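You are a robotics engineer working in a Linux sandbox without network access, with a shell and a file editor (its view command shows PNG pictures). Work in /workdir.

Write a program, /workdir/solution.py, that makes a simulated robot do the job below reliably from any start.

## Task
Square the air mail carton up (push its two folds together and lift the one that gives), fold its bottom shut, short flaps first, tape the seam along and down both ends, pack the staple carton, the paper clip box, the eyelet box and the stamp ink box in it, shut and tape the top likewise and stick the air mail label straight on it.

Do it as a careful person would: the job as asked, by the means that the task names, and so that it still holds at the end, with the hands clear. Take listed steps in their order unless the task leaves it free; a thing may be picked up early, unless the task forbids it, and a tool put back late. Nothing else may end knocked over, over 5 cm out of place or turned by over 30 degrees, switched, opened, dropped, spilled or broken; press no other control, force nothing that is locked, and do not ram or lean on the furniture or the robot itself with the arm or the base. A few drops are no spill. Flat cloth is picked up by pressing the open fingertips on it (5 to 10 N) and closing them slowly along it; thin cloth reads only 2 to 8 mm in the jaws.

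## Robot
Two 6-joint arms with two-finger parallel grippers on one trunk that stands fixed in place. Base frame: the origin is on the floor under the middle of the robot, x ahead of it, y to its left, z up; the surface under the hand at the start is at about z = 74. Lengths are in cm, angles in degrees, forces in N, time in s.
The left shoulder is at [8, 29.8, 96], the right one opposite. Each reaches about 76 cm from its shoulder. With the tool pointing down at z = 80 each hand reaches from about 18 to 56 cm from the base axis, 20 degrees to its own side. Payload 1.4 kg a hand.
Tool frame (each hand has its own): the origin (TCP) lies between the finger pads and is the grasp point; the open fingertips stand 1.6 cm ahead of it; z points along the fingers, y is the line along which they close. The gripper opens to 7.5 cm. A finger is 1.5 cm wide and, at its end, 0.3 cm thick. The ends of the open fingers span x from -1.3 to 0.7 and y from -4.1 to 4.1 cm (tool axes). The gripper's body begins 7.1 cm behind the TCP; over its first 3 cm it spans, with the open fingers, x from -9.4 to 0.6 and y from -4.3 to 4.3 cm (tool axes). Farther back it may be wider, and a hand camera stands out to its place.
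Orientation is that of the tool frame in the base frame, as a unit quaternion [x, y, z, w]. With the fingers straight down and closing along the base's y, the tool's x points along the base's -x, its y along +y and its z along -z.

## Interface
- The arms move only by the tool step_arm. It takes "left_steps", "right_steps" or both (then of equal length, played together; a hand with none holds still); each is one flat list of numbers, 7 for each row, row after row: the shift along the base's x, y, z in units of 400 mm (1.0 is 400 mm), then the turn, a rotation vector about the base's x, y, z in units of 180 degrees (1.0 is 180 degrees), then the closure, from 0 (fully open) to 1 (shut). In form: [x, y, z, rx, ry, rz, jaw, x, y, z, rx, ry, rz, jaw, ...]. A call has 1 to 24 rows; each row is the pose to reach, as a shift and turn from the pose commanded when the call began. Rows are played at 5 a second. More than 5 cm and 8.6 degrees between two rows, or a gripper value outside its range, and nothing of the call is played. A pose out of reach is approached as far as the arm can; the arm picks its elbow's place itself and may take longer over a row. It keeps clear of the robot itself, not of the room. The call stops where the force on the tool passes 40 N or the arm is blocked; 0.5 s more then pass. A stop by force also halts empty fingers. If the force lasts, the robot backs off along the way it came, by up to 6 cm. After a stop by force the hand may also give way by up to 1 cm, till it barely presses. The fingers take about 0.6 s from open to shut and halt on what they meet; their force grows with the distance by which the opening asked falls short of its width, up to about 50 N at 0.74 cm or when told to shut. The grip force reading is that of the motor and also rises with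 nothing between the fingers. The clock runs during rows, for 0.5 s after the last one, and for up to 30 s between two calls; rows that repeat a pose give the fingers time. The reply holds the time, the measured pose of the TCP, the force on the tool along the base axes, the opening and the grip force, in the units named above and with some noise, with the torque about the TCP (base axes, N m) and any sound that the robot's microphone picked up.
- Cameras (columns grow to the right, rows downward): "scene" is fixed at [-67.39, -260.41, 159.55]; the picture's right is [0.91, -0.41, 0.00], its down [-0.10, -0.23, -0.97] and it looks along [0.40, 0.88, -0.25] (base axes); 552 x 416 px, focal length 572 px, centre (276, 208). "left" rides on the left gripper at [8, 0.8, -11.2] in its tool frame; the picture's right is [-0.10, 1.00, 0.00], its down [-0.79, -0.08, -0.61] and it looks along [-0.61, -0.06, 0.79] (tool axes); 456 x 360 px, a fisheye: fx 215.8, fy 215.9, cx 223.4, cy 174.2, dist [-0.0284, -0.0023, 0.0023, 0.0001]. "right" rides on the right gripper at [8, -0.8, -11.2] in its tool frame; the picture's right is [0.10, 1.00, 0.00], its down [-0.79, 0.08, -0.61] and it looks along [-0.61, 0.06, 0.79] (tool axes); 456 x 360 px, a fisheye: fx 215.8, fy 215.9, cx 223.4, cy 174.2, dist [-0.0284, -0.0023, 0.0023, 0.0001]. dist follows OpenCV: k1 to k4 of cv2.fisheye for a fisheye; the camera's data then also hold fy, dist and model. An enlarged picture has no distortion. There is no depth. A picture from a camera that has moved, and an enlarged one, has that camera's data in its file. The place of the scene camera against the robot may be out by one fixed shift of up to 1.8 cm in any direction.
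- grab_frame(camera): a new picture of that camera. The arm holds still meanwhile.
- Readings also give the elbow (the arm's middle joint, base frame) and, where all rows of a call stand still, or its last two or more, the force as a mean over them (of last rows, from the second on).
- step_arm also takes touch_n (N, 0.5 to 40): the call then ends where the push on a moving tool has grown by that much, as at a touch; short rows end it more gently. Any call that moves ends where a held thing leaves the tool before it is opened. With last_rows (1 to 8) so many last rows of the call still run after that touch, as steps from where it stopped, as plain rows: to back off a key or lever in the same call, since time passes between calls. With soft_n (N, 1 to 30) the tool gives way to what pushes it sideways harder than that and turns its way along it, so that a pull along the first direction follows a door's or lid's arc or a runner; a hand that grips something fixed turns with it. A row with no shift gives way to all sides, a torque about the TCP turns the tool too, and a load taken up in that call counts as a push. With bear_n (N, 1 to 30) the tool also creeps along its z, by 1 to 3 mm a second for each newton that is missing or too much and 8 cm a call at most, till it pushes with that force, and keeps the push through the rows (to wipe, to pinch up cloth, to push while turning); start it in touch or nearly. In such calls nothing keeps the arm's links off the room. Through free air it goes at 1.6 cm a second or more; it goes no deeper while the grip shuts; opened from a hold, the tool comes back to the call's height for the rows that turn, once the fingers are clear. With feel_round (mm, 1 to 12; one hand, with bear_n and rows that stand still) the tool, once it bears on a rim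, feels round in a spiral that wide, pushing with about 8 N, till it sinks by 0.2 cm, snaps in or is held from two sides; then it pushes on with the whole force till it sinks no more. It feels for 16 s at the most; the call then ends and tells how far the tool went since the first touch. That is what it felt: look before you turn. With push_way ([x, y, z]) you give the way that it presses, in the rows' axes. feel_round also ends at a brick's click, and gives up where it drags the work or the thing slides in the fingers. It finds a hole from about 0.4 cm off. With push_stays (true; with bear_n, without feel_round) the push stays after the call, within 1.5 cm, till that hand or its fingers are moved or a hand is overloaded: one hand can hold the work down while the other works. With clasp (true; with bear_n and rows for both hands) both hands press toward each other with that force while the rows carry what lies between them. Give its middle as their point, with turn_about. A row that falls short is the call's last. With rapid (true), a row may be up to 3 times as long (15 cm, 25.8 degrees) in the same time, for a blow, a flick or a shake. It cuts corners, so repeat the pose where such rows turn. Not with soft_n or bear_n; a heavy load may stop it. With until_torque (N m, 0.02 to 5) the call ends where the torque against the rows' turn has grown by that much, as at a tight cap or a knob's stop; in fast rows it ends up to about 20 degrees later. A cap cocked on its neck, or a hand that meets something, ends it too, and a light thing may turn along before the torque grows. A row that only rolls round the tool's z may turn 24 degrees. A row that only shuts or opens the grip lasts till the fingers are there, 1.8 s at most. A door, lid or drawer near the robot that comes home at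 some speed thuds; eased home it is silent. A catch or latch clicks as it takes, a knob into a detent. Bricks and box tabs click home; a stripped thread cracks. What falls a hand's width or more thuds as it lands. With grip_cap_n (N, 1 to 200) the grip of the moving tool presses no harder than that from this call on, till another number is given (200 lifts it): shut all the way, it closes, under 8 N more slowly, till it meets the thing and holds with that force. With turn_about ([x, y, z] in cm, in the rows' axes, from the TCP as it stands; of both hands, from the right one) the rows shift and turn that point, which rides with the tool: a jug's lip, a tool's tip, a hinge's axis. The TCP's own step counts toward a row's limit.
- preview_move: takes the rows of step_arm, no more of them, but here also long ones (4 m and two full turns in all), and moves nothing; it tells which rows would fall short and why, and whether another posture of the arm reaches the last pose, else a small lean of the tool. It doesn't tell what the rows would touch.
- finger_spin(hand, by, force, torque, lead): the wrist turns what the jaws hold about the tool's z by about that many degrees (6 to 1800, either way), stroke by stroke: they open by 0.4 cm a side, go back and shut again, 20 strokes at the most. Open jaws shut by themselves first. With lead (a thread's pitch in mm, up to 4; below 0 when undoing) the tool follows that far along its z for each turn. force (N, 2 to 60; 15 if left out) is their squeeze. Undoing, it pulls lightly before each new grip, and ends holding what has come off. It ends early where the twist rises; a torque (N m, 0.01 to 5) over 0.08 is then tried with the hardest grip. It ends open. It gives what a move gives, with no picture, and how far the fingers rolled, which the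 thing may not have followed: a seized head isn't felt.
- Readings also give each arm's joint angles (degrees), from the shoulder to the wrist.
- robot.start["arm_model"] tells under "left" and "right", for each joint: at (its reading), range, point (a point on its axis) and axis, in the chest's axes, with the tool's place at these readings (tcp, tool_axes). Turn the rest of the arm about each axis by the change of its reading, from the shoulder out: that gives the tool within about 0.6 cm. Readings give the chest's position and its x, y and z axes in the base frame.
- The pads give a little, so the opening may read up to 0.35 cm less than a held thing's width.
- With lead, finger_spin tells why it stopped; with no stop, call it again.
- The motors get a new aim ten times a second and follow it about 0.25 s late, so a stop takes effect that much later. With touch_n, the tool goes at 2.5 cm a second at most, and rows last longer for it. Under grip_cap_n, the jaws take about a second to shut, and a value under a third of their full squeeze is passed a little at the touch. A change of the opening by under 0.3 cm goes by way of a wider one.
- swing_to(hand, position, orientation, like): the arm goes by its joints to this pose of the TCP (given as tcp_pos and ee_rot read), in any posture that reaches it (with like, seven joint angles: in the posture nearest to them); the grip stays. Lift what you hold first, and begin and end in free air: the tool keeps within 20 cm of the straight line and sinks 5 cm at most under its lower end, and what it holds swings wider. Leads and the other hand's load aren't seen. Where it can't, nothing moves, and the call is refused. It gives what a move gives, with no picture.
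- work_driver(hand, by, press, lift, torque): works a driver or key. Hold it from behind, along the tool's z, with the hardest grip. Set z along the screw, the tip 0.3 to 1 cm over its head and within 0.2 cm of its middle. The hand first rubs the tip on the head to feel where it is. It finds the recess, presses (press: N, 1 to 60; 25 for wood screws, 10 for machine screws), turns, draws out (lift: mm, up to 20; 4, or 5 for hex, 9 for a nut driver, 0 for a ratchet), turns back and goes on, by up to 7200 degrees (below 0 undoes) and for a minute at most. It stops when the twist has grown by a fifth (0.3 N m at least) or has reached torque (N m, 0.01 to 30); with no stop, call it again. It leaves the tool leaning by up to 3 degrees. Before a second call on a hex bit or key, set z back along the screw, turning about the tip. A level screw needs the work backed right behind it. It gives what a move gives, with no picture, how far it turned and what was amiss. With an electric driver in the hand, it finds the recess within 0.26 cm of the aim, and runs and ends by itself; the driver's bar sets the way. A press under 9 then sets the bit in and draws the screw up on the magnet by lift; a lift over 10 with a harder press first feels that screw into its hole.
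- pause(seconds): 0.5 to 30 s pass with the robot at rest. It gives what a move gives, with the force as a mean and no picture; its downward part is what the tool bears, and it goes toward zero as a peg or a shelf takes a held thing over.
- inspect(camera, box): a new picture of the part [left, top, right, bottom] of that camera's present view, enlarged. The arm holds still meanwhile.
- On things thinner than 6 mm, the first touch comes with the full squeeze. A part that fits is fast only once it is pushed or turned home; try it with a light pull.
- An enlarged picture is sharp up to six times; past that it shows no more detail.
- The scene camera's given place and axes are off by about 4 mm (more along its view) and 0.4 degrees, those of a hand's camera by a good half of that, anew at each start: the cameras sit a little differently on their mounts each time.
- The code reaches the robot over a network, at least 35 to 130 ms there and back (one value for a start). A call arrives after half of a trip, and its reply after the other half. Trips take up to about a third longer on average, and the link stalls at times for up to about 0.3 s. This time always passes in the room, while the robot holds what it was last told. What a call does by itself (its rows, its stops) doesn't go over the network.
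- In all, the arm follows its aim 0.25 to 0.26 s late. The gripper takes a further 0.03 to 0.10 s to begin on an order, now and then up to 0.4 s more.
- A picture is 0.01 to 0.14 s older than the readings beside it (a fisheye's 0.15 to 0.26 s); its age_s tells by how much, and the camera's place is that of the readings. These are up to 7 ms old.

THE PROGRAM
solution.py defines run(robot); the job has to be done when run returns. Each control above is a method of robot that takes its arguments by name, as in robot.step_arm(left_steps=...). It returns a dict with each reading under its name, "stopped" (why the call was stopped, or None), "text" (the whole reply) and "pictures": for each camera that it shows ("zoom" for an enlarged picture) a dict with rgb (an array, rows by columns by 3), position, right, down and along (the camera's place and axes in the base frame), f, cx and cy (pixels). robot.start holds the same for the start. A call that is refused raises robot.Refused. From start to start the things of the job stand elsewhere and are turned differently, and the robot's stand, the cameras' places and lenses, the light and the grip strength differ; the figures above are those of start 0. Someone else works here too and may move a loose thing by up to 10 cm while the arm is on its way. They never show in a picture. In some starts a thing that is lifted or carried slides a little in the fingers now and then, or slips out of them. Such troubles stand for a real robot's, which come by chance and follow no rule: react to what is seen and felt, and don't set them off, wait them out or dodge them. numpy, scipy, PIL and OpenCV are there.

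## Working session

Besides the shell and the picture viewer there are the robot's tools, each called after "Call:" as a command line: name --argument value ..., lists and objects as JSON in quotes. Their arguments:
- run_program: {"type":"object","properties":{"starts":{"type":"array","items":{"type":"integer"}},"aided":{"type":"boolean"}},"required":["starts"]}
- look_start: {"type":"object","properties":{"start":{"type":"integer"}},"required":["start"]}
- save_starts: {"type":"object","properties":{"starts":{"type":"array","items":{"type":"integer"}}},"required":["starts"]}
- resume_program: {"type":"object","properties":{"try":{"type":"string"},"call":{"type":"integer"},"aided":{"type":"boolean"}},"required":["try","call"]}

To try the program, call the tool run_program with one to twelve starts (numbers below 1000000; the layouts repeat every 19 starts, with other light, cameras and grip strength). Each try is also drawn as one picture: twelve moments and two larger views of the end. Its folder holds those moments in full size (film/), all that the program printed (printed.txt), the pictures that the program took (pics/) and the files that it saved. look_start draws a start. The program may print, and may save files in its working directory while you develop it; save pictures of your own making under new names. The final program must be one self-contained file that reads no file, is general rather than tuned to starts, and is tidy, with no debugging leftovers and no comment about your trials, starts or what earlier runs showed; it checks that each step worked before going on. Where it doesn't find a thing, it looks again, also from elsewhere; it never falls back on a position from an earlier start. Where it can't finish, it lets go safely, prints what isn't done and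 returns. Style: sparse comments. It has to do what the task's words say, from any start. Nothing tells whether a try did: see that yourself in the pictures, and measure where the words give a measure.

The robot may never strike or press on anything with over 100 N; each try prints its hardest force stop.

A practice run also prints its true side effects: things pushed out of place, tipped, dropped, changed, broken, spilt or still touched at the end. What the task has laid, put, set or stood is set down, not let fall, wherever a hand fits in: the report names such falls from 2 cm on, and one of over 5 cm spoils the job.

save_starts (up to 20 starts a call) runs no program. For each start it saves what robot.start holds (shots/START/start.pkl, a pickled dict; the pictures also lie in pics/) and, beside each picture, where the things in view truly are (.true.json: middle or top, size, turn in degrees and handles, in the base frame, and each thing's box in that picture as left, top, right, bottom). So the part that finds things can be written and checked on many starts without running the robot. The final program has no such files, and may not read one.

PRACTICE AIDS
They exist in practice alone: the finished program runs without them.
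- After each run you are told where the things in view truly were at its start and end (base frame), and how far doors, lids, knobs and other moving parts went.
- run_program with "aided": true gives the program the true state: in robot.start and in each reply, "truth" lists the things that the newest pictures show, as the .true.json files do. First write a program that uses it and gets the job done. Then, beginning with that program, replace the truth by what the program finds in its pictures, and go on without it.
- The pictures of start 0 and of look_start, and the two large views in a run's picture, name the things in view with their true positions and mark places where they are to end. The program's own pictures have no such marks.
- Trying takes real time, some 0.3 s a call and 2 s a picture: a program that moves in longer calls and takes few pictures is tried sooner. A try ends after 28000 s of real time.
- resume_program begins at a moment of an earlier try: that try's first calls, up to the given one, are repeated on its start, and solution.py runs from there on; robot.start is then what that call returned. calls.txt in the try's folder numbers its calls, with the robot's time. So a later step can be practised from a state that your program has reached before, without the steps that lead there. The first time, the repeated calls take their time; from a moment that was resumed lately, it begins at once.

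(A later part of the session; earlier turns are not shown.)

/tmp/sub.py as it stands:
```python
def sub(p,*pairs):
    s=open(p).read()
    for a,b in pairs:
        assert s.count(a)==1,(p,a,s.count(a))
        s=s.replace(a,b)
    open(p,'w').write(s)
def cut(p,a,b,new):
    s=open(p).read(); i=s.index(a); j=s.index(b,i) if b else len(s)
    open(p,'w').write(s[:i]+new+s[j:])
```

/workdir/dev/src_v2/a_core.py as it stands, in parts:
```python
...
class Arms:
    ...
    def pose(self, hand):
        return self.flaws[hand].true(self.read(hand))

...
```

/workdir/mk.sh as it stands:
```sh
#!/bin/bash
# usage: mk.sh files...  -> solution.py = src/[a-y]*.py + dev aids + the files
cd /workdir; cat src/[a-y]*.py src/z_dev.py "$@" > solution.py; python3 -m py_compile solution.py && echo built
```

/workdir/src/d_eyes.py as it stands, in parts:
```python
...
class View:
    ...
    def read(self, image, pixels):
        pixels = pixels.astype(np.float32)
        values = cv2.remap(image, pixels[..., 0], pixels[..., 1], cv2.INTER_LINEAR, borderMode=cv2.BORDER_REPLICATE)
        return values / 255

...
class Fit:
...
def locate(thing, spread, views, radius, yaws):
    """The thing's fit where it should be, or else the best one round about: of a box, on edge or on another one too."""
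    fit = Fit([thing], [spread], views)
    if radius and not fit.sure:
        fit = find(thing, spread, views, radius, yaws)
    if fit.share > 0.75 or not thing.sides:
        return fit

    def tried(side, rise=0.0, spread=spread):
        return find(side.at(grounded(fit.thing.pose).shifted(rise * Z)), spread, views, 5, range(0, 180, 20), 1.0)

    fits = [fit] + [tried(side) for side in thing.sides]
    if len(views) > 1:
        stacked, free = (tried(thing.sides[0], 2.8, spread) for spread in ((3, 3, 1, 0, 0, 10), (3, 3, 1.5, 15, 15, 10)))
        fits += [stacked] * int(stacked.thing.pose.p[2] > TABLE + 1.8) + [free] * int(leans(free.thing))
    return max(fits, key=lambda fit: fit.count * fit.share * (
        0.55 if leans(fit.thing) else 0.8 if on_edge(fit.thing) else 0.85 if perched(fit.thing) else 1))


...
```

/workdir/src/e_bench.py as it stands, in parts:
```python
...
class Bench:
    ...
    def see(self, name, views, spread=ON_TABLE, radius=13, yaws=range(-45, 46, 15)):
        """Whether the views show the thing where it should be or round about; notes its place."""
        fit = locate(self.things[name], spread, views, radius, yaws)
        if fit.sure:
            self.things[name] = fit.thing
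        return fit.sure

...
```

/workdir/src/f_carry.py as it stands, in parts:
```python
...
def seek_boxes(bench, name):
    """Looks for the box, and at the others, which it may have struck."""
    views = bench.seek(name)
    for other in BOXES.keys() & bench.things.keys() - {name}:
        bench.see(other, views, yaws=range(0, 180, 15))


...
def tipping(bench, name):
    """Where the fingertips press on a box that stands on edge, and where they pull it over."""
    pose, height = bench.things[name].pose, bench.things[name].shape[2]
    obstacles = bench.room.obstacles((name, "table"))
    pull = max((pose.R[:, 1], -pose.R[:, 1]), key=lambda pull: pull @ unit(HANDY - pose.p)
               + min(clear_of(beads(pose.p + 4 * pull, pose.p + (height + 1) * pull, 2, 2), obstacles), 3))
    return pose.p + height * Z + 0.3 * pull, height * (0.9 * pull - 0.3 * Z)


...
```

```bash
cd /workdir; cat > /tmp/e.py <<'E'
exec(open('/tmp/sub.py').read())
sub('src/d_eyes.py',('spread, views, 5, range(0, 180, 20), 1.0)','spread, views, 5, range(-80, 100, 20), 1.0)'),
('''    fits = [fit] + [tried(side) for side in thing.sides]
''','''    fits = [fit] + [other for other in map(tried, thing.sides) if len(views) > 1 or other.share > 0.75]
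'''))
sub('src/f_carry.py',('return pose.p + height * Z + 0.3 * pull,','return pose.p + height * Z + 0.6 * pull,'),
('bench.see(other, views, yaws=range(0, 180, 15))','bench.see(other, views, yaws=range(-90, 90, 15))'))
E
python /tmp/e.py; FROM=1 ./dry.sh 11 2>&1 | tail -22; cat dev/r1.py
```

```text
4 spot 42 4 flat 41 3 park (34 -38) 67 t=777 n=425 pics=108 cpu=12 tape(42 2 144) tape(42 2 140) label skew 10 pitch 40 hd 80 
    turn_over: l-margin 7.0
5 spot 42 2 flat 39 -1 park (36 -38) 43 t=815 n=450 pics=114 cpu=14 tape(42 2 144) tape(42 2 140) label skew 10 pitch 40 hd 70 
    turn_over: l-margin 6.5, r-feeder 0.8, r-label 0.7
6 spot 36 2 flat 36 -2 park (35 -40) 43 t=814 n=455 pics=112 cpu=13 tape(38 -2 136) tape(38 -2 136) label skew 20 pitch 50 hd 70 
    turn_over: l-table 1.1, r-table 1.1; fold_long: r-margin 9.4
7 spot 42 2 flat 42 -2 park (35 -40) 43 t=802 n=442 pics=110 cpu=13 tape(42 2 144) tape(42 2 140) label skew 20 pitch 50 hd 70 
8 spot 42 2 flat 42 -2 park (36 -40) 43 t=791 n=428 pics=108 cpu=12 tape(42 2 144) tape(42 2 140) label skew 0 pitch 20 hd 80 
9 spot 43 2 flat 43 -2 park (36 -40) 43 t=839 n=468 pics=114 cpu=12 tape(43 2 144) tape(43 2 140) label skew 0 pitch 20 hd 80 
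10 spot 43 2 flat 43 -2 park (36 -40) 49 t=813 n=452 pics=112 cpu=12 tape(43 2 144) tape(43 2 140) label skew 0 pitch 20 hd 80 
11 spot 42 2 flat 42 -2 park (31 -40) 43 t=828 n=454 pics=112 cpu=13 tape(42 2 144) tape(42 2 140) label skew 0 pitch 30 hd 80 
    take_up: r-robot -0.6; set_down: r-robot -0.6
12 spot 42 2 flat 42 -1 park (34 -40) 49 t=811 n=453 pics=112 cpu=12 tape(42 2 144) tape(42 2 140) label skew 10 pitch 40 hd 70 
    set_down: r-label 1.3
13 spot 42 2 flat 42 -2 park (37 -40) 49 t=789 n=436 pics=110 cpu=12 tape(42 2 144) tape(42 2 140) label skew 0 pitch 20 hd 80 
14 spot 42 2 flat 42 -2 park (37 -40) 49 t=775 n=427 pics=112 cpu=12 tape(42 2 144) tape(42 2 140) label skew -10 pitch 20 hd 90 
    take_up: l-stamp 1.1
15 spot 42 2 flat 42 -2 park (28 -40) 55 t=807 n=453 pics=112 cpu=13 tape(42 2 144) tape(42 2 140) label skew 20 pitch 40 hd 70 
16 spot 42 2 flat 42 -2 park (37 -40) 49 t=822 n=459 pics=115 cpu=13 tape(42 2 144) tape(42 2 140) label skew 0 pitch 20 hd 80 
17 spot 42 2 flat 42 -2 park (36 -40) 49 t=830 n=468 pics=120 cpu=13 tape(42 2 144) tape(42 2 140) label skew 0 pitch 30 hd 80 
18 spot 42 2 flat 42 -2 park (37 -40) 49 t=827 n=464 pics=114 cpu=13 tape(42 2 144) tape(42 2 140) label skew 10 pitch 50 hd 70 
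    take_up: r-label 1.3
def run(robot): dev_run(robot)
```

```bash
cd /workdir; cat src/g_carton.py src/h_fold.py
```

```text
# ---------------------------------------------------------------- squaring and turning the carton

LOOSE = (3, 3, 0, 0, 0, 10, 15, *[5] * 8)
FLAT_RIM = np.vstack([beads((x, -17.8, 0.5), (x, 17.8, 0.5), 0.1, 9) for x in (-12.2, 12.2)])
FOLD_GAP = 19.4
TILTED = {h: rot(X, -40 * SIDE[h]) @ down() for h in HANDS}


def beside_fold(hand, middle, y, z):
    return middle @ tip(vec(0, SIDE[hand] * y, z), TILTED[hand])


def clasping(hand, middle, yaw, pitch, out=0.0):
    """The open fingertips on the carton's end wall."""
    return Pose(middle + SIDE[hand] * (10.9 + out) * flat(yaw + 90), facing(hand, yaw, pitch, 52, -90)) @ Pose((-0.7, 0, -1.6))


def clasp_pitch(point):
    return np.interp(point[0], (32, 42), (42, 26))


def work_room(bench, hand):
    """The hand, as balls, wherever it goes low and far out while it opens and turns the carton."""
    starts = (bench.flat_spot + (0, 6, 9.9), bench.spot + (0, 0, 9.9), bench.spot + (-3, 0, 9.9))
    clasps = [(point, clasp_pitch(point)) for point in starts] + [(bench.spot + (2.5, 0, 7.6), clasp_pitch(starts[2]) + 90)]
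    return np.vstack([arm_balls(hand, beside_fold(hand, Pose(bench.flat_spot), FOLD_GAP, 0))[14:]]
                     + [arm_balls(hand, clasping(hand, point, 0, pitch, 1.5), OPEN)[14:] for point, pitch in clasps])


def flat_middle(bench):
    """The middle of the flat carton on the table, with x toward its top flaps."""
    pose = bench.things["carton"].pose
    return Pose((*(pose @ (-7, -7, 0))[:2], TABLE), rot(Z, heading(pose.R[:, 2])))


def slide_flat(bench, goal):
    """One stroke with two fingertips on the flat carton, toward the goal and square to the robot."""
    def plan():
        start = flat_middle(bench)
        angle = np.clip(-heading(start.R[:, 0]), -42, 42)
        way = [Pose(start.p + min(2 * t, 1) * (goal - start.p), rot(Z, angle * t) @ start.R) for t in np.linspace(0, 1, 7)]
        for k in range(1, 7):
            while clear_of(placed(way[k], FLAT_RIM), bench.things["poster"].boxes()) < min(k / 3, 1.2):
                way[k] = way[k].shifted(-0.5 * X)
        paths = {}
        for h in HANDS:
            points = [pose @ (start.R.T @ flat(90 - angle / 2) * 10.5 * SIDE[h] + 0.7 * Z) for pose in way]
            points = [points[0] + 6 * Z] + points
            leans = [facing(h, 0, pitch, 15, roll) for pitch, roll in ((75, 0), (62, 0), (88, 0), (100, 0), (90, 60))]
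            R = bench.room.easiest(h, leans, lambda R: [tip(p, R) for p in points], but=("carton", "table"), opening=0)[0]
            paths[h] = [tip(p, R) for p in points]
        return paths, way[-1] @ start.inv()

    def dragging(path):
        return [(b, 2.5 * (b.p - a.p) / max(a.gap(b)[0], 0.15) - 4.5 * Z) for a, b in zip(path[1:], path[2:])]

    if not bench.hover("carton", lambda: {h: path[0] for h, path in plan()[0].items()}, 0):
        return
    paths, change = plan()
    if not bench.both(lambda h: [paths[h][1], (paths[h][1], -4.5 * Z)], speed=7, hold=1):
        bench.both(lambda h: dragging(paths[h]), speed=7, hold=1)
        bench.things["carton"] = bench.things["carton"].at(change @ bench.things["carton"].pose)
    bench.both(lambda h: [bench.arms.want[h], bench.arms.want[h].shifted(7 * Z)], speed=12)
    if not bench.see("carton", bench.views()):
        bench.seek("carton")


def open_flat(bench):
    """Pushes the two folds together and lifts the right one up and over, far enough for the creases to give."""
    arms = bench.arms
    if not bench.hover("carton", lambda: {h: beside_fold(h, flat_middle(bench), FOLD_GAP, 8) for h in HANDS}, {"left": 0, "right": 0.5}):
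        return
    middle = flat_middle(bench)

    def beside(h, y, z):
        return beside_fold(h, middle, y, z)

    def way(*force):
        return middle.R @ vec(0, *force)

    def here(h):
        return middle @ Pose((middle.inv() @ arms.pose(h).p) * (0, 1, 1) - 0.2 * X, TILTED[h])

    bench.both(lambda h: beside(h, FOLD_GAP, 2), speed=12)
    bench.both(lambda h: (beside(h, FOLD_GAP, 0.2), -2 * Z), speed=2.5, hold=1)
    low = {h: arms.tip(h)[2] - TABLE for h in HANDS}
    if max(low.values()) > 1.6:
        bench.both(lambda h: beside(h, FOLD_GAP, 9), speed=8)
        bench.flat_spot = bench.flat_spot + (-2, 0.5, 0)
        return
    bench.both(lambda h: (beside(h, 17.0, low[h]), way(-1.5 * SIDE[h], -0.5)), speed=2, hold=1)
    bench.both(lambda h: (here(h), way(-7 * SIDE[h], -3)), speed=2, hold=1)
    arms.move(left=(here("left"), way(-9, -7)), right=(here("right"), way(10, -1)), speed=4, hold=1)
    left, right = here("left"), here("right")
    fold = vec(*(left @ TIP)[:2], TABLE + 0.4)
    span = np.linalg.norm(arms.tip("left") - arms.tip("right"))

    def corner(angle):
        return fold + way(-LENGTH - 14.2 * np.cos(np.radians(angle)), 14.2 * np.sin(np.radians(angle)))

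    def push(angle, force, off, toward=None):
        return Pose(corner(angle) + off, right.R), force * unit(fold - corner(angle) if toward is None else toward)

    def given():
        return span - np.linalg.norm(arms.tip("left") - arms.tip("right")) > 1.3

    off = right.p - corner(2)
    arms.move(left=(left, way(-10, -7)), right=[push(a, f, off) for a, f in ((8, 13), (16, 15), (26, 15), (36, 14))],
              speed=4, hold=1)
    for force in (19, 23, 27):
        if not given():
            arms.move(left=(left, way(-0.7 * force, -9)), right=push(36, force, off), speed=4, hold=2)
    if not given() or arms.tip("right")[2] < TABLE + 3:
        bench.both(lambda h: [here(h), beside(h, FOLD_GAP, 2), beside(h, FOLD_GAP, 9)], speed=8)
        return
    off = -1.2 * right.R[:, 2]
    arms.move(left=(left, way(-6, -6)), right=push(45, 10, off), speed=4, opening={"right": 2.0}, hold=1)
    arms.move(left=(left, way(-5, -5)), right=[push(a, 7, off) for a in (55, 65, 75, 85)] + [push(90, 11, off, way(0.45, -1))],
              speed=7)
    arms.go("left", [left.shifted(way(4, 1.5)), tip(fold + way(13, 10), rot(X, -25) @ down(0, 15))])
    arms.go("right", [push(a, 10, off, way(0.35, -1)) for a in np.linspace(95, 135, 6)], speed=6, hold=1)
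    arms.wait(4)
    arms.go("right", [push(a, 0, off) for a in np.linspace(130, 75, 6)], speed=8)
    arms.shift("right", -4 * right.R[:, 2])
    bench.things["carton"] = CARTON.at(Pose(fold + way(-10.9, 7), middle.R @ LYING), [70] + [0] * 8)


def square_up(bench):
    for _ in range(4):
        for _ in range(7):
            middle = flat_middle(bench)
            if np.linalg.norm(middle.p - bench.flat_spot) < 1.3 and abs(heading(middle.R[:, 0])) < 4:
                break
            slide_flat(bench, bench.flat_spot)
        before = bench.things["carton"]
        open_flat(bench)
        bench.seek("carton", LOOSE, others=[before])
        if bench.things["carton"].shape[0] > 45:
            return
    raise Failed("the carton did not open")


def middle_of(carton):
    return carton.pose @ (WIDTH / 2 * (flat(180 - carton.shape[0]) - Y))


def upper(carton):
    """Where the angles of the flaps that are uppermost begin in the carton's shape."""
    return 5 if carton.pose.R[2, 2] > 0 else 1


def rim_of(carton):
    """The middle of the standing carton's upper rim, with x along the seam toward the left hand."""
    return Pose(middle_of(carton) + 5.05 * Z, rot(Z, wrap(heading(carton.pose.R[:, 0]) - 110, 180) + 110))


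def turn_over(bench, grasp, lift, height):
    """Clasps the carton by its ends, this far from its middle, and tips it a quarter turn away from the robot."""
    arms, goal = bench.arms, vec(*bench.spot[:2], TABLE + height)

    def yaw():
        return wrap(heading(bench.things["carton"].pose.R[:, 0]) - 90, 180)

    def clasp(h, t, out=0.0, up=0.0, force=0.0):
        start, top = middle_of(bench.things["carton"]), TABLE + lift
        z = np.interp(t, (0, 0.12, 0.35, 0.7, 0.9, 1), (start[2], start[2] + 2.5, top, top, min(top, goal[2] + 5), goal[2]))
        done = np.interp(t, (0.05, 0.6), (0, 1))
        left_over = yaw() * (1 - done)
        point = vec(*(start + done * (goal - start))[:2], z + up) + rot(Z, left_over) @ rot(Y, 90 * t) @ grasp
        return clasping(h, point, left_over, clasp_pitch(start + grasp) + 90 * t, out), -force * SIDE[h] * flat(left_over + 90)

    def off(h):
        pose = arms.want[h]
        return [pose, pose.shifted((0, 1.5 * SIDE[h], 0.6)), pose.shifted((0, 3.5 * SIDE[h], 4)).turned(Y, -0.25 * joints(h, pose)[0][3])]

    for _ in range(3):
        out = 3.5 + 0.12 * abs(90 - bench.things["carton"].shape[0])
        bench.follow("carton", lambda: {h: clasp(h, 0, out, 3)[0] for h in HANDS}, OPEN, LOOSE)
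        before = bench.things["carton"]
        after = before.at(Pose(goal, rot(Y, 90) @ rot(Z, -yaw()) @ before.pose.R), [90, *before.shape[1:]])
        if not bench.both(lambda h: [clasp(h, 0, 1.5), clasp(h, 0, force=6)], speed=4, hold=1):
            bench.both(lambda h: [clasp(h, t, up=0.6 * t, force=6) for t in np.linspace(0.1, 1, 10)], speed=8, spin=25, hold=1)
            bench.both(lambda h: clasp(h, 1, up=-0.6, force=6), speed=3, hold=1)
        bench.things["carton"] = after
        bench.both(off, speed=6)
        bench.seek("carton", LOOSE, others=[before])
        if bench.things["carton"].pose.R[:, 2] @ after.pose.R[:, 2] > 0.7:
            return
    raise Failed("the carton could not be turned over")


def stand_on_top(bench):
    turn_over(bench, vec(0, 0, 2.5), 15.5, 12.15)


def stand_on_bottom(bench):
    herd(bench)
    turn_over(bench, vec(-2.5, 0, 0), 15.5, 7.38)
    turn_over(bench, vec(-3, 0, 2.5), 11, 5.3)


def herding(hand, rim, out=0.0, force=0.0, twist=0.0, up=0.0):
    """The open left fingertips on one end wall of the standing carton, the shut right ones on the other."""
    yaw, outward = heading(rim.R[:, 0]), SIDE[hand] * rim.R[:, 0]
    point = rim.p + (up - 2.3) * Z + (11.1 + out) * outward
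    if hand == "right":
        return tip(point, facing(hand, yaw - 90, np.interp(yaw, (100, 140), (62, 50 - 2 * up)), 14)), -force * outward
    lean = np.interp(yaw, (70, 90, 105, 143), (34, 42, 42, 32))
    return Pose(point + (0.2 - 0.04 * (lean - 32)) * outward, leaning(yaw + twist, lean)) @ Pose((0.5, 0, -1.6)), -force * outward


def herd(bench, goal=None, slack=1.0):
    """Slides and turns the standing carton between the hands till it is at the goal, or square before the robot."""
    arms, jaws, goal = bench.arms, {"left": OPEN, "right": 0}, goal or Pose(bench.spot, rot(Z, 90))

    def rim():
        return rim_of(bench.things["carton"])

    def beside(h):
        return herding(h, rim(), 3.5, up=4)[0]

    end = Pose((*goal.p[:2], rim().p[2]), goal.R)
    for widening in (0, 0.25, 0.5, 0.75, 1, 1):
        if rim().near(end, 1.5 * (slack + widening), 3.5 * (slack + widening)):
            return
        if not bench.hover("carton", lambda: {h: beside(h) for h in HANDS}, jaws, LOOSE):
            continue
        start, twist = rim(), 0.0
        if not (bench.both(lambda h: herding(h, start, 2), speed=12)
                or bench.both(lambda h: [herding(h, start), herding(h, start, 0, 7)], speed=4, hold=1)):
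            bench.both(lambda h: [herding(h, start.toward(end, t), 0, 7) for t in np.linspace(0, 1, 7)], speed=6, spin=20, hold=1)
            for _ in range(2):
                twist += np.clip(wrap(heading(end.R[:, 1]) - heading(arms.pose("left").R[:, 1]), 180), -8, 8)
                bench.both(lambda h: herding(h, end, 0, 7, twist), spin=15, hold=1)
            bench.things["carton"] = bench.things["carton"].at(end @ start.inv() @ bench.things["carton"].pose)
        bench.both(lambda h: [herding(h, rim()), herding(h, rim(), 2), beside(h)], speed=8, hold=1)
        if not (bench.see("carton", bench.views(), LOOSE) and rim().near(end, 1.5, 3.5)):
            bench.seek("carton", LOOSE)
    raise Failed("the carton could not be brought into place")


# ---------------------------------------------------------------- folding the flaps

LONG, SHORT, SETTLE = (0, 2), (1, 3), 12
PLOUGH = {"left": vec(-5.2, 1.9, -2.5), "right": vec(0.65, -2.3, -3.5)}


def swung(inward, angle):
    """The way in which a flap points when it is folded so far."""
    return np.cos(np.radians(angle)) * Z + np.sin(np.radians(angle)) * inward


def flaps(bench, pair):
    carton = bench.things["carton"]
    return carton.shape[np.add(pair, upper(carton))]


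def note_flaps(bench, pair, angles):
    carton = bench.things["carton"] = bench.things["carton"].at()
    carton.shape[np.add(pair, upper(carton))] = angles


def check_flaps(bench, pair):
    """Looks at these two upper flaps, which may be more open than is hoped, and gives their angles."""
    def agreement(angles):
        note_flaps(bench, pair, angles)
        carton, total = bench.things["carton"], 0
        for view in views:
            which, _, points, out = view.outline(carton.colours, carton.boxes())
            if len(which):
                miss = view.edges(carton.colours[which], points, out, 5)
                total += np.sum(np.abs(miss) < 2.5) - np.sum(miss > 99)
        return total

    views, hoped = [], flaps(bench, pair)
    for place in LOOKOUTS:
        views += bench.look_from(place)
        bench.see("carton", views, LOOSE)
        best = flaps(bench, pair)
        for k in (0, 1):
            trials = [best] + [np.where(np.arange(2) == k, angle, best) for angle in np.arange(0, best[k] - 9, 6)]
            best = trials[np.argmax([agreement(angles) + 8 * (angles is best) for angles in trials])]
        note_flaps(bench, pair, best)
        if bench.see("carton", views, LOOSE):
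            return flaps(bench, pair)
    note_flaps(bench, pair, hoped)
    bench.seek("carton", LOOSE)
    return flaps(bench, pair)


def reach_carton(bench, plan, slack):
    """Has the carton square before the robot and the shut hands at the planned poses beside it."""
    for _ in range(4):
        herd(bench, slack=slack)
        if bench.hover("carton", plan, 0, LOOSE):
            return
    raise Failed("the carton does not stay where it is seen")


def spread_long(bench):
    """Bends the long flaps outward from within, out of the short ones' way."""
    def at(h, out, up, force=(0, 0)):
        rim = rim_of(bench.things["carton"])
        R = facing(h, heading(rim.R[:, 0]) - 90, 84 + 12 * SIDE[h], 42, 90)
        return tip(rim @ (3 * SIDE[h], out * SIDE[h], up), R), rim.R @ (0, force[0] * SIDE[h], force[1])

    def arc(h):
        last = -18 - 0.5 * max(flaps(bench, LONG).max(), 0)
        return [at(h, 6.7 - 4.6 * np.sin(a), 4.6 * np.cos(a), (3 * np.cos(a), 3 * np.sin(a)))
                for a in np.radians(np.linspace(45, last, 5))]

    reach_carton(bench, lambda: {h: at(h, 0, 10)[0] for h in HANDS}, 2)
    if not bench.both(lambda h: [at(h, 0, 3.4)] + arc(h), speed=7):
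        bench.arms.wait(3)
    bench.both(lambda h: [at(h, 4, 4.6), at(h, 2, 10)], speed=10)
    note_flaps(bench, LONG, -5)


def fold_short(bench):
    """Bends both short flaps far past flat and holds them there, so that they spring back to level."""
    arms = bench.arms

    def at(h, angle, force=0.0, swing=42):
        rim = rim_of(bench.things["carton"])
        inward = -SIDE[h] * rim.R[:, 0]
        way = swung(inward, angle + 90)
        point = rim.p - 10.7 * inward - 0.4 * Z + 5.3 * swung(inward, angle) - 0.5 * way
        return tip(point, facing(h, heading(rim.R[:, 0]) - 90, 78 if swing > 30 else 88, swing, 90)), force * way

    def jams():
        return bench.both(lambda h: [at(h, -25)] + [at(h, angle, 3) for angle in (0, 20, 45)], speed=7) or not all(
            arms.pose(h).near(arms.want[h], 2.5, 20) for h in HANDS)

    reach_carton(bench, lambda: {h: at(h, -50)[0].shifted(3 * Z) for h in HANDS}, 1)
    if jams():
        bench.both(lambda h: [at(h, -10), at(h, -50)[0].shifted(3 * Z)], speed=10)
        return False
    if not bench.both(lambda h: [at(h, 65, 3), at(h, 90, 3)] + [at(h, angle, 3, 24) for angle in (105, 125, 146)], speed=7):
        arms.wait(SETTLE)
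    bench.both(lambda h: [at(h, angle, 0, 24) for angle in (120, 90, 55)] + [at(h, 60, 0, 50)[0].shifted(9.5 * Z)], speed=10)
    note_flaps(bench, SHORT, 93)
    return check_flaps(bench, SHORT).min() > 70


def fold_long(bench):
    """Ploughs the long flaps down with the sides of the fingers; they spring back to a roof."""
    arms = bench.arms

    def at(h, angle, share=0.0):
        rim = rim_of(bench.things["carton"])
        yaw, inward = heading(rim.R[:, 0]) - 90, -SIDE[h] * rim.R[:, 1]
        slope = np.interp(angle, (0, 30, 50, 70, 85), (45, 50, 62, 78, 86))
        R = facing(h, yaw, slope + 14, 55) if h == "left" else facing(h, yaw, 110 - slope, 55, 45)
        edge = rim @ (2.5 * SIDE[h], 7.2 * SIDE[h], 0) + FLAP * swung(inward, angle)
        way = np.clip(angle + 8, 35, 90)
        return Pose(edge - R @ PLOUGH[h], R), 7 * share / np.cos(np.radians(way - max(angle, 0))) * swung(inward, way + 90)

    first = min(flaps(bench, LONG).min(), 20)
    reach_carton(bench, lambda: {h: at(h, first - 10)[0].shifted(6.5 * Z) for h in HANDS}, 2)
    arms.point.update(PLOUGH)
    if not (bench.both(lambda h: at(h, first - 10), speed=10) or bench.both(
            lambda h: [at(h, first + rise, share) for rise, share in ((0, 0.3), (8, 0.8), (20, 1))]
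            + [at(h, angle, 1) for angle in (42, 55, 70, 88)], speed=4, hold=1)):
        arms.wait(8)
    bench.both(lambda h: [at(h, 70, 0.4), at(h, 50), at(h, 30), at(h, 30)[0].shifted(5 * Z)], speed=8)
    arms.point.update(left=TIP, right=TIP)
    note_flaps(bench, LONG, 52)
    return check_flaps(bench, LONG).min() > 40


def fold_shut(bench):
    for attempt in range(4):
        if attempt or upper(bench.things["carton"]) > 1:
            spread_long(bench)
        if fold_short(bench) and (fold_long(bench) or fold_long(bench)):
            return
    raise Failed("the flaps did not fold")
```

```bash
cd /workdir; rm -rf dev/src_v3; cp -r src dev/src_v3; ./mk.sh dev/r1.py
```

```text
built
```

Call:
run_program --starts '[176,177,178,179,180,181,182,183,184,185,186,187]' --aided true

```text
start 176: the program ran to its end; ended at 930 s after 490 calls; force stops 0; side effects: none; picture: runs/061_start176/film.png
truly, at the start (base frame, cm): air mail carton middle [35.2, 8.9, 74.2], turned -31.0 degrees; staple carton middle [46.1, 36.9, 75.5], turned 96.0 degrees; air mail carton inside top [32.9, 5.1, 81.3], turned -31.0 degrees; paper clip box middle [24.1, 38.2, 75.2], turned -6.0 degrees; eyelet box middle [47.2, 23.6, 75.4], turned 83.0 degrees; stamp ink box middle [37.8, 45.5, 75.7], turned -73.0 degrees; air mail label middle [57.9, -26.3, 81.5], turned -107.0 degrees; air mail carton left bottom flap middle [27.9, 3.7, 74.8], turned to 0.0 degrees (shut 90.0, open 0.0); air mail carton front bottom flap middle [30.7, 1.5, 74.2], turned to 0.0 degrees (shut 90.0, open 0.0); air mail carton left top flap middle [36.5, 17.7, 74.8], turned to 0.0 degrees (shut 90.0, open 0.0); air mail carton front top flap middle [39.7, 16.2,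 74.2], turned to 0.0 degrees (shut 90.0, open 0.0); air mail carton left wall middle [32.2, 10.7, 74.8], turned to 2.0 degrees (shut 90.0, open 0.0); air mail carton back bottom flap middle [42.6, -5.8, 75.1], turned to 0.0 degrees (shut 90.0, open 0.0); blue tape gun middle [35.0, -21.8, 76.9], turned 26.0 degrees; air mail carton back wall middle [47.1, 1.6, 75.1], turned to 178.0 degrees (shut 90.0, open 0.0); air mail carton back top flap middle [51.6, 8.9, 75.1], turned to 0.0 degrees (shut 90.0, open 0.0)
truly, at the end (base frame, cm): air mail carton middle [49.8, -0.8, 79.2], turned -113.0 degrees; air mail label middle [45.6, 0.0, 84.5], turned -24.0 degrees; blue tape gun middle [35.0, -21.8, 76.9], turned 26.0 degrees; air mail carton left top flap middle [46.0, 8.2, 83.8], turned to 92.0 degrees (shut 90.0, open 0.0); air mail carton right wall middle [38.9, -8.1, 79.2], turned to 87.3 degrees (shut 90.0, open 0.0); air mail carton right top flap middle [40.1, -4.8, 83.9], turned to 90.7 degrees (shut 90.0, open 0.0); air mail carton left wall middle [47.2, 11.5, 79.2], turned to 87.3 degrees (shut 90.0, open 0.0); air mail carton back top flap middle [39.6, 2.8, 84.3], turned to 90.0 degrees (shut 90.0, open 0.0); air mail carton back wall middle [36.3, 4.2, 79.2], turned to 92.7 degrees (shut 90.0, open 0.0); label feeder middle [60.4, -27.0, 77.7], turned -107.0 degrees; air mail carton front top flap middle [46.5, 0.6, 84.3], turned to 90.3 degrees (shut 90.0, open 0.0); air mail carton back bottom flap middle [39.6, 2.8, 74.2], turned to 90.0 degrees (shut 90.0, open 0.0)
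truly, parts that move: air mail carton left bottom flap turns from 90 (shut) to 0 (open) degrees: 0 at the start, 0 to 150.7 on the way, 89.7 at the end; air mail carton front bottom flap turns from 90 (shut) to 0 (open) degrees: 0 at the start, 0 to 90.4 on the way, 90 at the end; air mail carton left top flap turns from 90 (shut) to 0 (open) degrees: 0 at the start, -0.4 to 152.7 on the way, 92 at the end; air mail carton front top flap turns from 90 (shut) to 0 (open) degrees: 0 at the start, -8 to 90.4 on the way, 90.3 at the end; air mail carton left wall turns from 90 (shut) to 0 (open) degrees: 2 at the start, 2 to 135 on the way, 87.3 at the end; air mail carton back bottom flap turns from 90 (shut) to 0 (open) degrees: 0 at the start, 0 to 90.4 on the way, 90 at the end; air mail carton back wall turns from 90 (shut) to 0 (open) degrees: 178 at the start, 45 to 178 on the way, 92.7 at the end; air mail carton back top flap turns from 90 (shut) to 0 (open) degrees: 0 at the start, -11.1 to 90.4 on the way, 90 at the end

start 177: the program ran to its end; ended at 950 s after 531 calls; force stops 0; side effects: none; picture: runs/061_start177/film.png
truly, at the start (base frame, cm): staple carton middle [33.9, 25.0, 75.5], turned 38.0 degrees; air mail carton inside top [27.7, 4.1, 81.3], turned -94.0 degrees; paper clip box middle [60.2, 35.9, 75.2], turned -121.0 degrees; eyelet box middle [28.7, 34.5, 75.4], turned 102.0 degrees; stamp ink box middle [46.0, 52.0, 75.7], turned -17.0 degrees; air mail label middle [57.0, -41.1, 81.5], turned -102.0 degrees; air mail carton back wall middle [31.1, -10.2, 75.1], turned to 178.0 degrees (shut 90.0, open 0.0); air mail carton back bottom flap middle [22.5, -9.6, 75.1], turned to 0.0 degrees (shut 90.0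, open 0.0); air mail carton front bottom flap middle [23.6, 4.4, 74.2], turned to 0.0 degrees (shut 90.0, open 0.0); air mail carton left bottom flap middle [24.2, 7.8, 74.8], turned to 0.0 degrees (shut 90.0, open 0.0); air mail carton left wall middle [32.4, 7.2, 74.8], turned to 2.0 degrees (shut 90.0, open 0.0); air mail carton right bottom flap middle [22.7, -13.1, 74.4], turned to -0.0 degrees (shut 90.0, open 0.0); air mail carton right wall middle [30.9, -13.8, 74.4], turned to 2.0 degrees (shut 90.0, open 0.0); air mail carton back top flap middle [39.8, -10.9, 75.1], turned to 0.0 degrees (shut 90.0, open 0.0); air mail carton front top flap middle [40.8, 3.1, 74.2], turned to 0.0 degrees (shut 90.0, open 0.0); air mail carton left top flap middle [40.7, 6.6, 74.8], turned to 0.0 degrees (shut 90.0, open 0.0)
truly, at the end (base frame, cm): air mail carton middle [43.7, 0.5, 79.2], turned -103.0 degrees; air mail label middle [39.2, 0.7, 84.5], turned -13.0 degrees; blue tape gun middle [34.2, -30.3, 76.9], turned 16.0 degrees; air mail carton left top flap middle [38.3, 8.7, 83.8], turned to 91.7 degrees (shut 90.0, open 0.0); air mail carton left wall middle [39.0, 12.2, 79.2], turned to 87.4 degrees (shut 90.0, open 0.0); air mail carton right wall middle [34.2, -8.6, 79.2], turned to 87.4 degrees (shut 90.0, open 0.0); air mail carton right top flap middle [34.9, -5.1, 83.8], turned to 92.1 degrees (shut 90.0, open 0.0); air mail carton back top flap middle [33.0, 2.3, 84.3], turned to 90.1 degrees (shut 90.0, open 0.0); label feeder middle [59.5, -41.7, 77.7], turned -102.0 degrees; air mail carton back wall middle [29.5, 3.1, 79.2], turned to 92.6 degrees (shut 90.0, open 0.0); air mail carton front top flap middle [40.2, 1.3, 84.3], turned to 90.3 degrees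 (shut 90.0, open 0.0); air mail carton right bottom flap middle [34.9, -5.1, 74.5], turned to 89.7 degrees (shut 90.0, open 0.0); air mail carton back bottom flap middle [33.0, 2.3, 74.2], turned to 90.0 degrees (shut 90.0, open 0.0); air mail carton front bottom flap middle [40.2, 1.3, 74.2], turned to 90.0 degrees (shut 90.0, open 0.0)
truly, parts that move: air mail carton back wall turns from 90 (shut) to 0 (open) degrees: 178 at the start, 45 to 178 on the way, 92.6 at the end; air mail carton back bottom flap turns from 90 (shut) to 0 (open) degrees: 0 at the start, 0 to 90.3 on the way, 90 at the end; air mail carton front bottom flap turns from 90 (shut) to 0 (open) degrees: 0 at the start, 0 to 90.4 on the way, 90 at the end; air mail carton left bottom flap turns from 90 (shut) to 0 (open) degrees: 0 at the start, 0 to 151.4 on the way, 89.7 at the end; air mail carton left wall turns from 90 (shut) to 0 (open) degrees: 2 at the start, 2 to 135 on the way, 87.4 at the end; air mail carton right bottom flap turns from 90 (shut) to 0 (open) degrees: -0 at the start, -0 to 154.9 on the way, 89.7 at the end; air mail carton right wall turns from 90 (shut) to 0 (open) degrees: 2 at the start, 2 to 135 on the way, 87.4 at the end; air mail carton back top flap turns from 90 (shut) to 0 (open) degrees: 0 at the start, -10.3 to 90.4 on the way, 90.1 at the end

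start 178: the program ran to its end; ended at 900 s after 507 calls; force stops 0; side effects: none; picture: runs/061_start178/film.png
truly, at the start (base frame, cm): staple carton middle [29.7, 23.6, 75.5], turned -3.0 degrees; air mail carton inside top [26.4, 6.0, 81.3], turned -72.0 degrees; paper clip box middle [55.7, 38.8, 75.2], turned 129.0 degrees; eyelet box middle [45.7, 25.7, 75.4], turned 149.0 degrees; stamp ink box middle [43.5, 36.2, 75.7], turned -28.0 degrees; air mail label middle [58.0, -39.7, 81.5], turned -103.0 degrees; air mail carton back bottom flap middle [26.8, -8.5, 75.1], turned to 0.0 degrees (shut 90.0, open 0.0); air mail carton front bottom flap middle [22.4, 4.7, 74.2], turned to 0.0 degrees (shut 90.0, open 0.0); air mail carton back wall middle [35.0, -5.8, 75.1], turned to 178.0 degrees (shut 90.0, open 0.0); air mail carton left bottom flap middle [21.7, 8.2, 74.8], turned to 0.0 degrees (shut 90.0, open 0.0); air mail carton left wall middle [29.5, 10.8, 74.8], turned to 2.0 degrees (shut 90.0, open 0.0); air mail carton back top flap middle [43.2, -3.1, 75.1], turned to 0.0 degrees (shut 90.0, open 0.0); air mail carton front top flap middle [38.8, 10.1, 74.2], turned to 0.0 degrees (shut 90.0, open 0.0); air mail carton left top flap middle [37.4, 13.4, 74.8], turned to 0.0 degrees (shut 90.0, open 0.0); blue tape gun middle [34.3, -27.3, 76.9], turned 12.0 degrees; leaflet middle [68.6, -9.4, 87.3], turned -92.0 degrees
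truly, at the end (base frame, cm): air mail carton middle [49.9, -0.4, 79.2], turned -113.0 degrees; air mail label middle [45.3, 0.4, 84.5], turned -24.0 degrees; blue tape gun middle [34.1, -27.2, 76.9], turned 11.0 degrees; air mail carton left top flap middle [46.1, 8.6, 83.8], turned to 92.7 degrees (shut 90.0, open 0.0); air mail carton right wall middle [39.0, -7.8, 79.2], turned to 87.2 degrees (shut 90.0, open 0.0); air mail carton right top flap middle [40.2, -4.4, 83.9], turned to 90.8 degrees (shut 90.0, open 0.0); air mail carton left wall middle [47.3, 11.9, 79.2], turned to 87.2 degrees (shut 90.0, open 0.0); air mail carton back top flap middle [39.7, 3.2, 84.3], turned to 90.0 degrees (shut 90.0, open 0.0); air mail carton back wall middle [36.4, 4.6, 79.2], turned to 92.8 degrees (shut 90.0, open 0.0); label feeder middle [60.5, -40.3, 77.7], turned -103.0 degrees; air mail carton front top flap middle [46.6, 1.0, 84.3], turned to 90.3 degrees (shut 90.0, open 0.0)
truly, parts that move: air mail carton back bottom flap turns from 90 (shut) to 0 (open) degrees: 0 at the start, 0 to 90.4 on the way, 90 at the end; air mail carton front bottom flap turns from 90 (shut) to 0 (open) degrees: 0 at the start, 0 to 90.4 on the way, 90 at the end; air mail carton back wall turns from 90 (shut) to 0 (open) degrees: 178 at the start, 45 to 178 on the way, 92.8 at the end; air mail carton left bottom flap turns from 90 (shut) to 0 (open) degrees: 0 at the start, 0 to 153 on the way, 89.7 at the end; air mail carton left wall turns from 90 (shut) to 0 (open) degrees: 2 at the start, 2 to 135 on the way, 87.2 at the end; air mail carton back top flap turns from 90 (shut) to 0 (open) degrees: 0 at the start, -10.1 to 90.4 on the way, 90 at the end; air mail carton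 front top flap turns from 90 (shut) to 0 (open) degrees: 0 at the start, -8.6 to 90.4 on the way, 90.3 at the end; air mail carton left top flap turns from 90 (shut) to 0 (open) degrees: 0 at the start, 0 to 153.9 on the way, 92.7 at the end

start 179: the program ran to its end; ended at 861 s after 452 calls; force stops 0; side effects: none; picture: runs/061_start179/film.png
truly, at the start (base frame, cm): staple carton middle [42.9, 44.7, 75.5], turned -176.0 degrees; air mail carton inside top [39.4, 16.3, 81.3], turned -72.0 degrees; paper clip box middle [58.4, 34.5, 75.2], turned 3.0 degrees; eyelet box middle [62.9, 20.1, 75.4], turned 20.0 degrees; stamp ink box middle [28.3, 36.3, 75.7], turned 120.0 degrees; air mail label middle [65.6, -40.5, 81.5], turned -56.0 degrees; air mail carton back bottom flap middle [39.9, 1.7, 75.1], turned to 0.0 degrees (shut 90.0, open 0.0); air mail carton right bottom flap middle [41.4, -1.5, 74.4], turned to -0.0 degrees (shut 90.0, open 0.0); air mail carton left bottom flap middle [34.7, 18.4, 74.8], turned to 0.0 degrees (shut 90.0, open 0.0); air mail carton left wall middle [42.5, 21.0, 74.8], turned to 2.0 degrees (shut 90.0, open 0.0); air mail carton front bottom flap middle [35.4, 14.9, 74.2], turned to 0.0 degrees (shut 90.0, open 0.0); air mail carton back wall middle [48.1, 4.4, 75.1], turned to 178.0 degrees (shut 90.0, open 0.0); air mail carton right wall middle [49.2, 1.0, 74.4], turned to 2.0 degrees (shut 90.0, open 0.0); air mail carton left top flap middle [50.3, 23.6, 74.8], turned to 0.0 degrees (shut 90.0, open 0.0); blue tape gun middle [42.1, -29.4, 76.9], turned -1.0 degrees; air mail carton back top flap middle [56.3, 7.1, 75.1], turned to 0.0 degrees (shut 90.0, open 0.0)
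truly, at the end (base frame, cm): air mail carton middle [50.2, 0.4, 79.2], turned -102.0 degrees; air mail label middle [45.4, 0.8, 84.5], turned -12.0 degrees; blue tape gun middle [42.3, -29.6, 76.9], turned -1.0 degrees; air mail carton left top flap middle [44.7, 8.5, 83.8], turned to 92.4 degrees (shut 90.0, open 0.0); air mail carton left wall middle [45.3, 12.0, 79.2], turned to 87.3 degrees (shut 90.0, open 0.0); air mail carton right wall middle [40.9, -8.9, 79.2], turned to 87.3 degrees (shut 90.0, open 0.0); air mail carton right top flap middle [41.5, -5.3, 83.9], turned to 90.9 degrees (shut 90.0, open 0.0); air mail carton back top flap middle [39.5, 2.0, 84.3], turned to 89.9 degrees (shut 90.0, open 0.0); air mail carton back wall middle [36.0, 2.8, 79.2], turned to 92.7 degrees (shut 90.0, open 0.0); air mail carton front top flap middle [46.7, 1.2, 84.3], turned to 90.3 degrees (shut 90.0, open 0.0); air mail carton right bottom flap middle [41.5, -5.3, 74.5], turned to 89.7 degrees (shut 90.0, open 0.0); air mail carton back bottom flap middle [39.5, 2.0, 74.2], turned to 90.0 degrees (shut 90.0, open 0.0); label feeder middle [67.7, -39.1, 77.7], turned -56.0 degrees
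truly, parts that move: air mail carton back bottom flap turns from 90 (shut) to 0 (open) degrees: 0 at the start, 0 to 90.4 on the way, 90 at the end; air mail carton right bottom flap turns from 90 (shut) to 0 (open) degrees: -0 at the start, -0 to 150.2 on the way, 89.7 at the end; air mail carton left bottom flap turns from 90 (shut) to 0 (open) degrees: 0 at the start, 0 to 152.8 on the way, 89.7 at the end; air mail carton left wall turns from 90 (shut) to 0 (open) degrees: 2 at the start, 2 to 135 on the way, 87.3 at the end; air mail carton front bottom flap turns from 90 (shut) to 0 (open) degrees: 0 at the start, 0 to 90.4 on the way, 90 at the end; air mail carton back wall turns from 90 (shut) to 0 (open) degrees: 178 at the start, 45 to 178 on the way, 92.7 at the end; air mail carton right wall turns from 90 (shut) to 0 (open) degrees: 2 at the start, 2 to 135 on the way, 87.3 at the end; air mail carton left top flap turns from 90 (shut) to 0 (open) degrees: 0 at the start, 0 to 153.4 on the way, 92.4 at the end

start 180: the program ran to its end; ended at 927 s after 500 calls; force stops 0; side effects: none; picture: runs/061_start180/film.png
truly, at the start (base frame, cm): staple carton middle [45.9, 19.0, 75.5], turned 29.0 degrees; air mail carton inside top [43.5, 1.1, 81.3], turned -77.0 degrees; paper clip box middle [61.3, 25.3, 75.2], turned -172.0 degrees; eyelet box middle [73.9, 23.0, 75.4], turned 3.0 degrees; stamp ink box middle [49.0, 47.8, 75.7], turned 71.0 degrees; air mail label middle [76.5, -45.4, 81.5], turned -125.0 degrees; air mail carton left bottom flap middle [39.0, 3.6, 74.8], turned to 0.0 degrees (shut 90.0, open 0.0); air mail carton back bottom flap middle [42.8, -13.5, 75.1], turned to 0.0 degrees (shut 90.0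, open 0.0); air mail carton front bottom flap middle [39.5, 0.1, 74.2], turned to 0.0 degrees (shut 90.0, open 0.0); air mail carton left wall middle [47.1, 5.5, 74.8], turned to 2.0 degrees (shut 90.0, open 0.0); air mail carton right bottom flap middle [43.9, -16.8, 74.4], turned to -0.0 degrees (shut 90.0, open 0.0); air mail carton left top flap middle [55.1, 7.5, 74.8], turned to 0.0 degrees (shut 90.0, open 0.0); air mail carton back wall middle [51.1, -11.5, 75.1], turned to 178.0 degrees (shut 90.0, open 0.0); air mail carton right wall middle [52.0, -14.9, 74.4], turned to 2.0 degrees (shut 90.0, open 0.0); air mail carton back top flap middle [59.5, -9.5, 75.1], turned to 0.0 degrees (shut 90.0, open 0.0); air mail carton right top flap middle [60.0, -13.0, 74.4], turned to -0.0 degrees (shut 90.0, open 0.0)
truly, at the end (base frame, cm): air mail carton middle [51.2, 0.5, 79.2], turned -103.0 degrees; air mail label middle [46.7, 0.5, 84.5], turned -13.0 degrees; blue tape gun middle [52.4, -40.7, 76.9], turned 0.0 degrees; air mail carton left top flap middle [45.8, 8.7, 83.8], turned to 91.4 degrees (shut 90.0, open 0.0); air mail carton left wall middle [46.5, 12.2, 79.2], turned to 87.3 degrees (shut 90.0, open 0.0); air mail carton right wall middle [41.7, -8.6, 79.2], turned to 87.3 degrees (shut 90.0, open 0.0); air mail carton right top flap middle [42.4, -5.1, 83.8], turned to 91.1 degrees (shut 90.0, open 0.0); air mail carton back top flap middle [40.5, 2.3, 84.3], turned to 90.0 degrees (shut 90.0, open 0.0); air mail carton back wall middle [37.0, 3.1, 79.2], turned to 92.7 degrees (shut 90.0, open 0.0); air mail carton front top flap middle [47.7, 1.3, 84.3], turned to 90.3 degrees (shut 90.0, open 0.0); air mail carton right bottom flap middle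 [42.4, -5.1, 74.5], turned to 89.7 degrees (shut 90.0, open 0.0); air mail carton back bottom flap middle [40.5, 2.3, 74.2], turned to 90.0 degrees (shut 90.0, open 0.0)
truly, parts that move: air mail carton left bottom flap turns from 90 (shut) to 0 (open) degrees: 0 at the start, 0 to 149.8 on the way, 89.7 at the end; air mail carton back bottom flap turns from 90 (shut) to 0 (open) degrees: 0 at the start, 0 to 90.4 on the way, 90 at the end; air mail carton front bottom flap turns from 90 (shut) to 0 (open) degrees: 0 at the start, 0 to 90.4 on the way, 90 at the end; air mail carton left wall turns from 90 (shut) to 0 (open) degrees: 2 at the start, 2 to 135 on the way, 87.3 at the end; air mail carton right bottom flap turns from 90 (shut) to 0 (open) degrees: -0 at the start, -0 to 153.8 on the way, 89.7 at the end; air mail carton left top flap turns from 90 (shut) to 0 (open) degrees: 0 at the start, 0 to 151.8 on the way, 91.4 at the end; air mail carton back wall turns from 90 (shut) to 0 (open) degrees: 178 at the start, 45 to 178 on the way, 92.7 at the end; air mail carton right wall turns from 90 (shut) to 0 (open) degrees: 2 at the start, 2 to 135 on the way, 87.3 at the end

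start 181: the program ran to its end; ended at 924 s after 483 calls; force stops 0; side effects: none; picture: runs/061_start181/film.png
truly, at the start (base frame, cm): staple carton middle [39.1, 47.4, 75.5], turned 79.0 degrees; air mail carton inside top [44.2, 8.7, 81.3], turned -88.0 degrees; paper clip box middle [68.4, 43.1, 75.2], turned 77.0 degrees; eyelet box middle [53.2, 24.2, 75.4], turned 16.0 degrees; stamp ink box middle [54.7, 52.5, 75.7], turned -79.0 degrees; air mail label middle [63.5, -40.0, 81.5], turned -90.0 degrees; air mail carton back bottom flap middle [40.6, -5.4, 75.1], turned to 0.0 degrees (shut 90.0, open 0.0); air mail carton right bottom flap middle [41.1, -8.9, 74.4], turned to -0.0 degrees (shut 90.0, open 0.0); air mail carton front bottom flap middle [40.1, 8.6, 74.2], turned to 0.0 degrees (shut 90.0, open 0.0); air mail carton back wall middle [49.2, -5.1, 75.1], turned to 178.0 degrees (shut 90.0, open 0.0); air mail carton left bottom flap middle [40.3, 12.1, 74.8], turned to 0.0 degrees (shut 90.0, open 0.0); air mail carton left wall middle [48.6, 12.4, 74.8], turned to 2.0 degrees (shut 90.0, open 0.0); air mail carton back top flap middle [57.8, -4.8, 75.1], turned to 0.0 degrees (shut 90.0, open 0.0); blue tape gun middle [49.9, -26.6, 76.9], turned 10.0 degrees; air mail carton left top flap middle [56.8, 12.7, 74.8], turned to 0.0 degrees (shut 90.0, open 0.0)
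truly, at the end (base frame, cm): air mail carton middle [51.3, 0.5, 79.2], turned -103.0 degrees; air mail label middle [46.8, 0.7, 84.5], turned -11.0 degrees; blue tape gun middle [49.8, -26.6, 76.9], turned 10.0 degrees; air mail carton left top flap middle [45.9, 8.7, 83.8], turned to 92.2 degrees (shut 90.0, open 0.0); air mail carton left wall middle [46.5, 12.2, 79.2], turned to 87.3 degrees (shut 90.0, open 0.0); air mail carton right wall middle [41.9, -8.7, 79.2], turned to 87.3 degrees (shut 90.0, open 0.0); air mail carton right top flap middle [42.5, -5.2, 83.9], turned to 90.5 degrees (shut 90.0, open 0.0); air mail carton back top flap middle [40.6, 2.2, 84.3], turned to 89.9 degrees (shut 90.0, open 0.0); air mail carton back wall middle [37.1, 3.0, 79.2], turned to 92.7 degrees (shut 90.0, open 0.0); air mail carton front top flap middle [47.8, 1.3, 84.3], turned to 90.3 degrees (shut 90.0, open 0.0); label feeder middle [66.1, -40.0, 77.7], turned -90.0 degrees; air mail carton back bottom flap middle [40.6, 2.2, 74.2], turned to 90.0 degrees (shut 90.0, open 0.0)
truly, parts that move: air mail carton back bottom flap turns from 90 (shut) to 0 (open) degrees: 0 at the start, 0 to 90.4 on the way, 90 at the end; air mail carton right bottom flap turns from 90 (shut) to 0 (open) degrees: -0 at the start, -0 to 152.8 on the way, 89.7 at the end; air mail carton front bottom flap turns from 90 (shut) to 0 (open) degrees: 0 at the start, 0 to 90.4 on the way, 90 at the end; air mail carton back wall turns from 90 (shut) to 0 (open) degrees: 178 at the start, 45 to 178 on the way, 92.7 at the end; air mail carton left bottom flap turns from 90 (shut) to 0 (open) degrees: 0 at the start, 0 to 151.2 on the way, 89.7 at the end; air mail carton left wall turns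 from 90 (shut) to 0 (open) degrees: 2 at the start, 2 to 135 on the way, 87.3 at the end; air mail carton back top flap turns from 90 (shut) to 0 (open) degrees: 0 at the start, -9.8 to 90.4 on the way, 89.9 at the end; air mail carton left top flap turns from 90 (shut) to 0 (open) degrees: 0 at the start, 0 to 153.2 on the way, 92.2 at the end

start 182: the program ran to its end; ended at 923 s after 484 calls; force stops 0; side effects: none; picture: runs/061_start182/film.png
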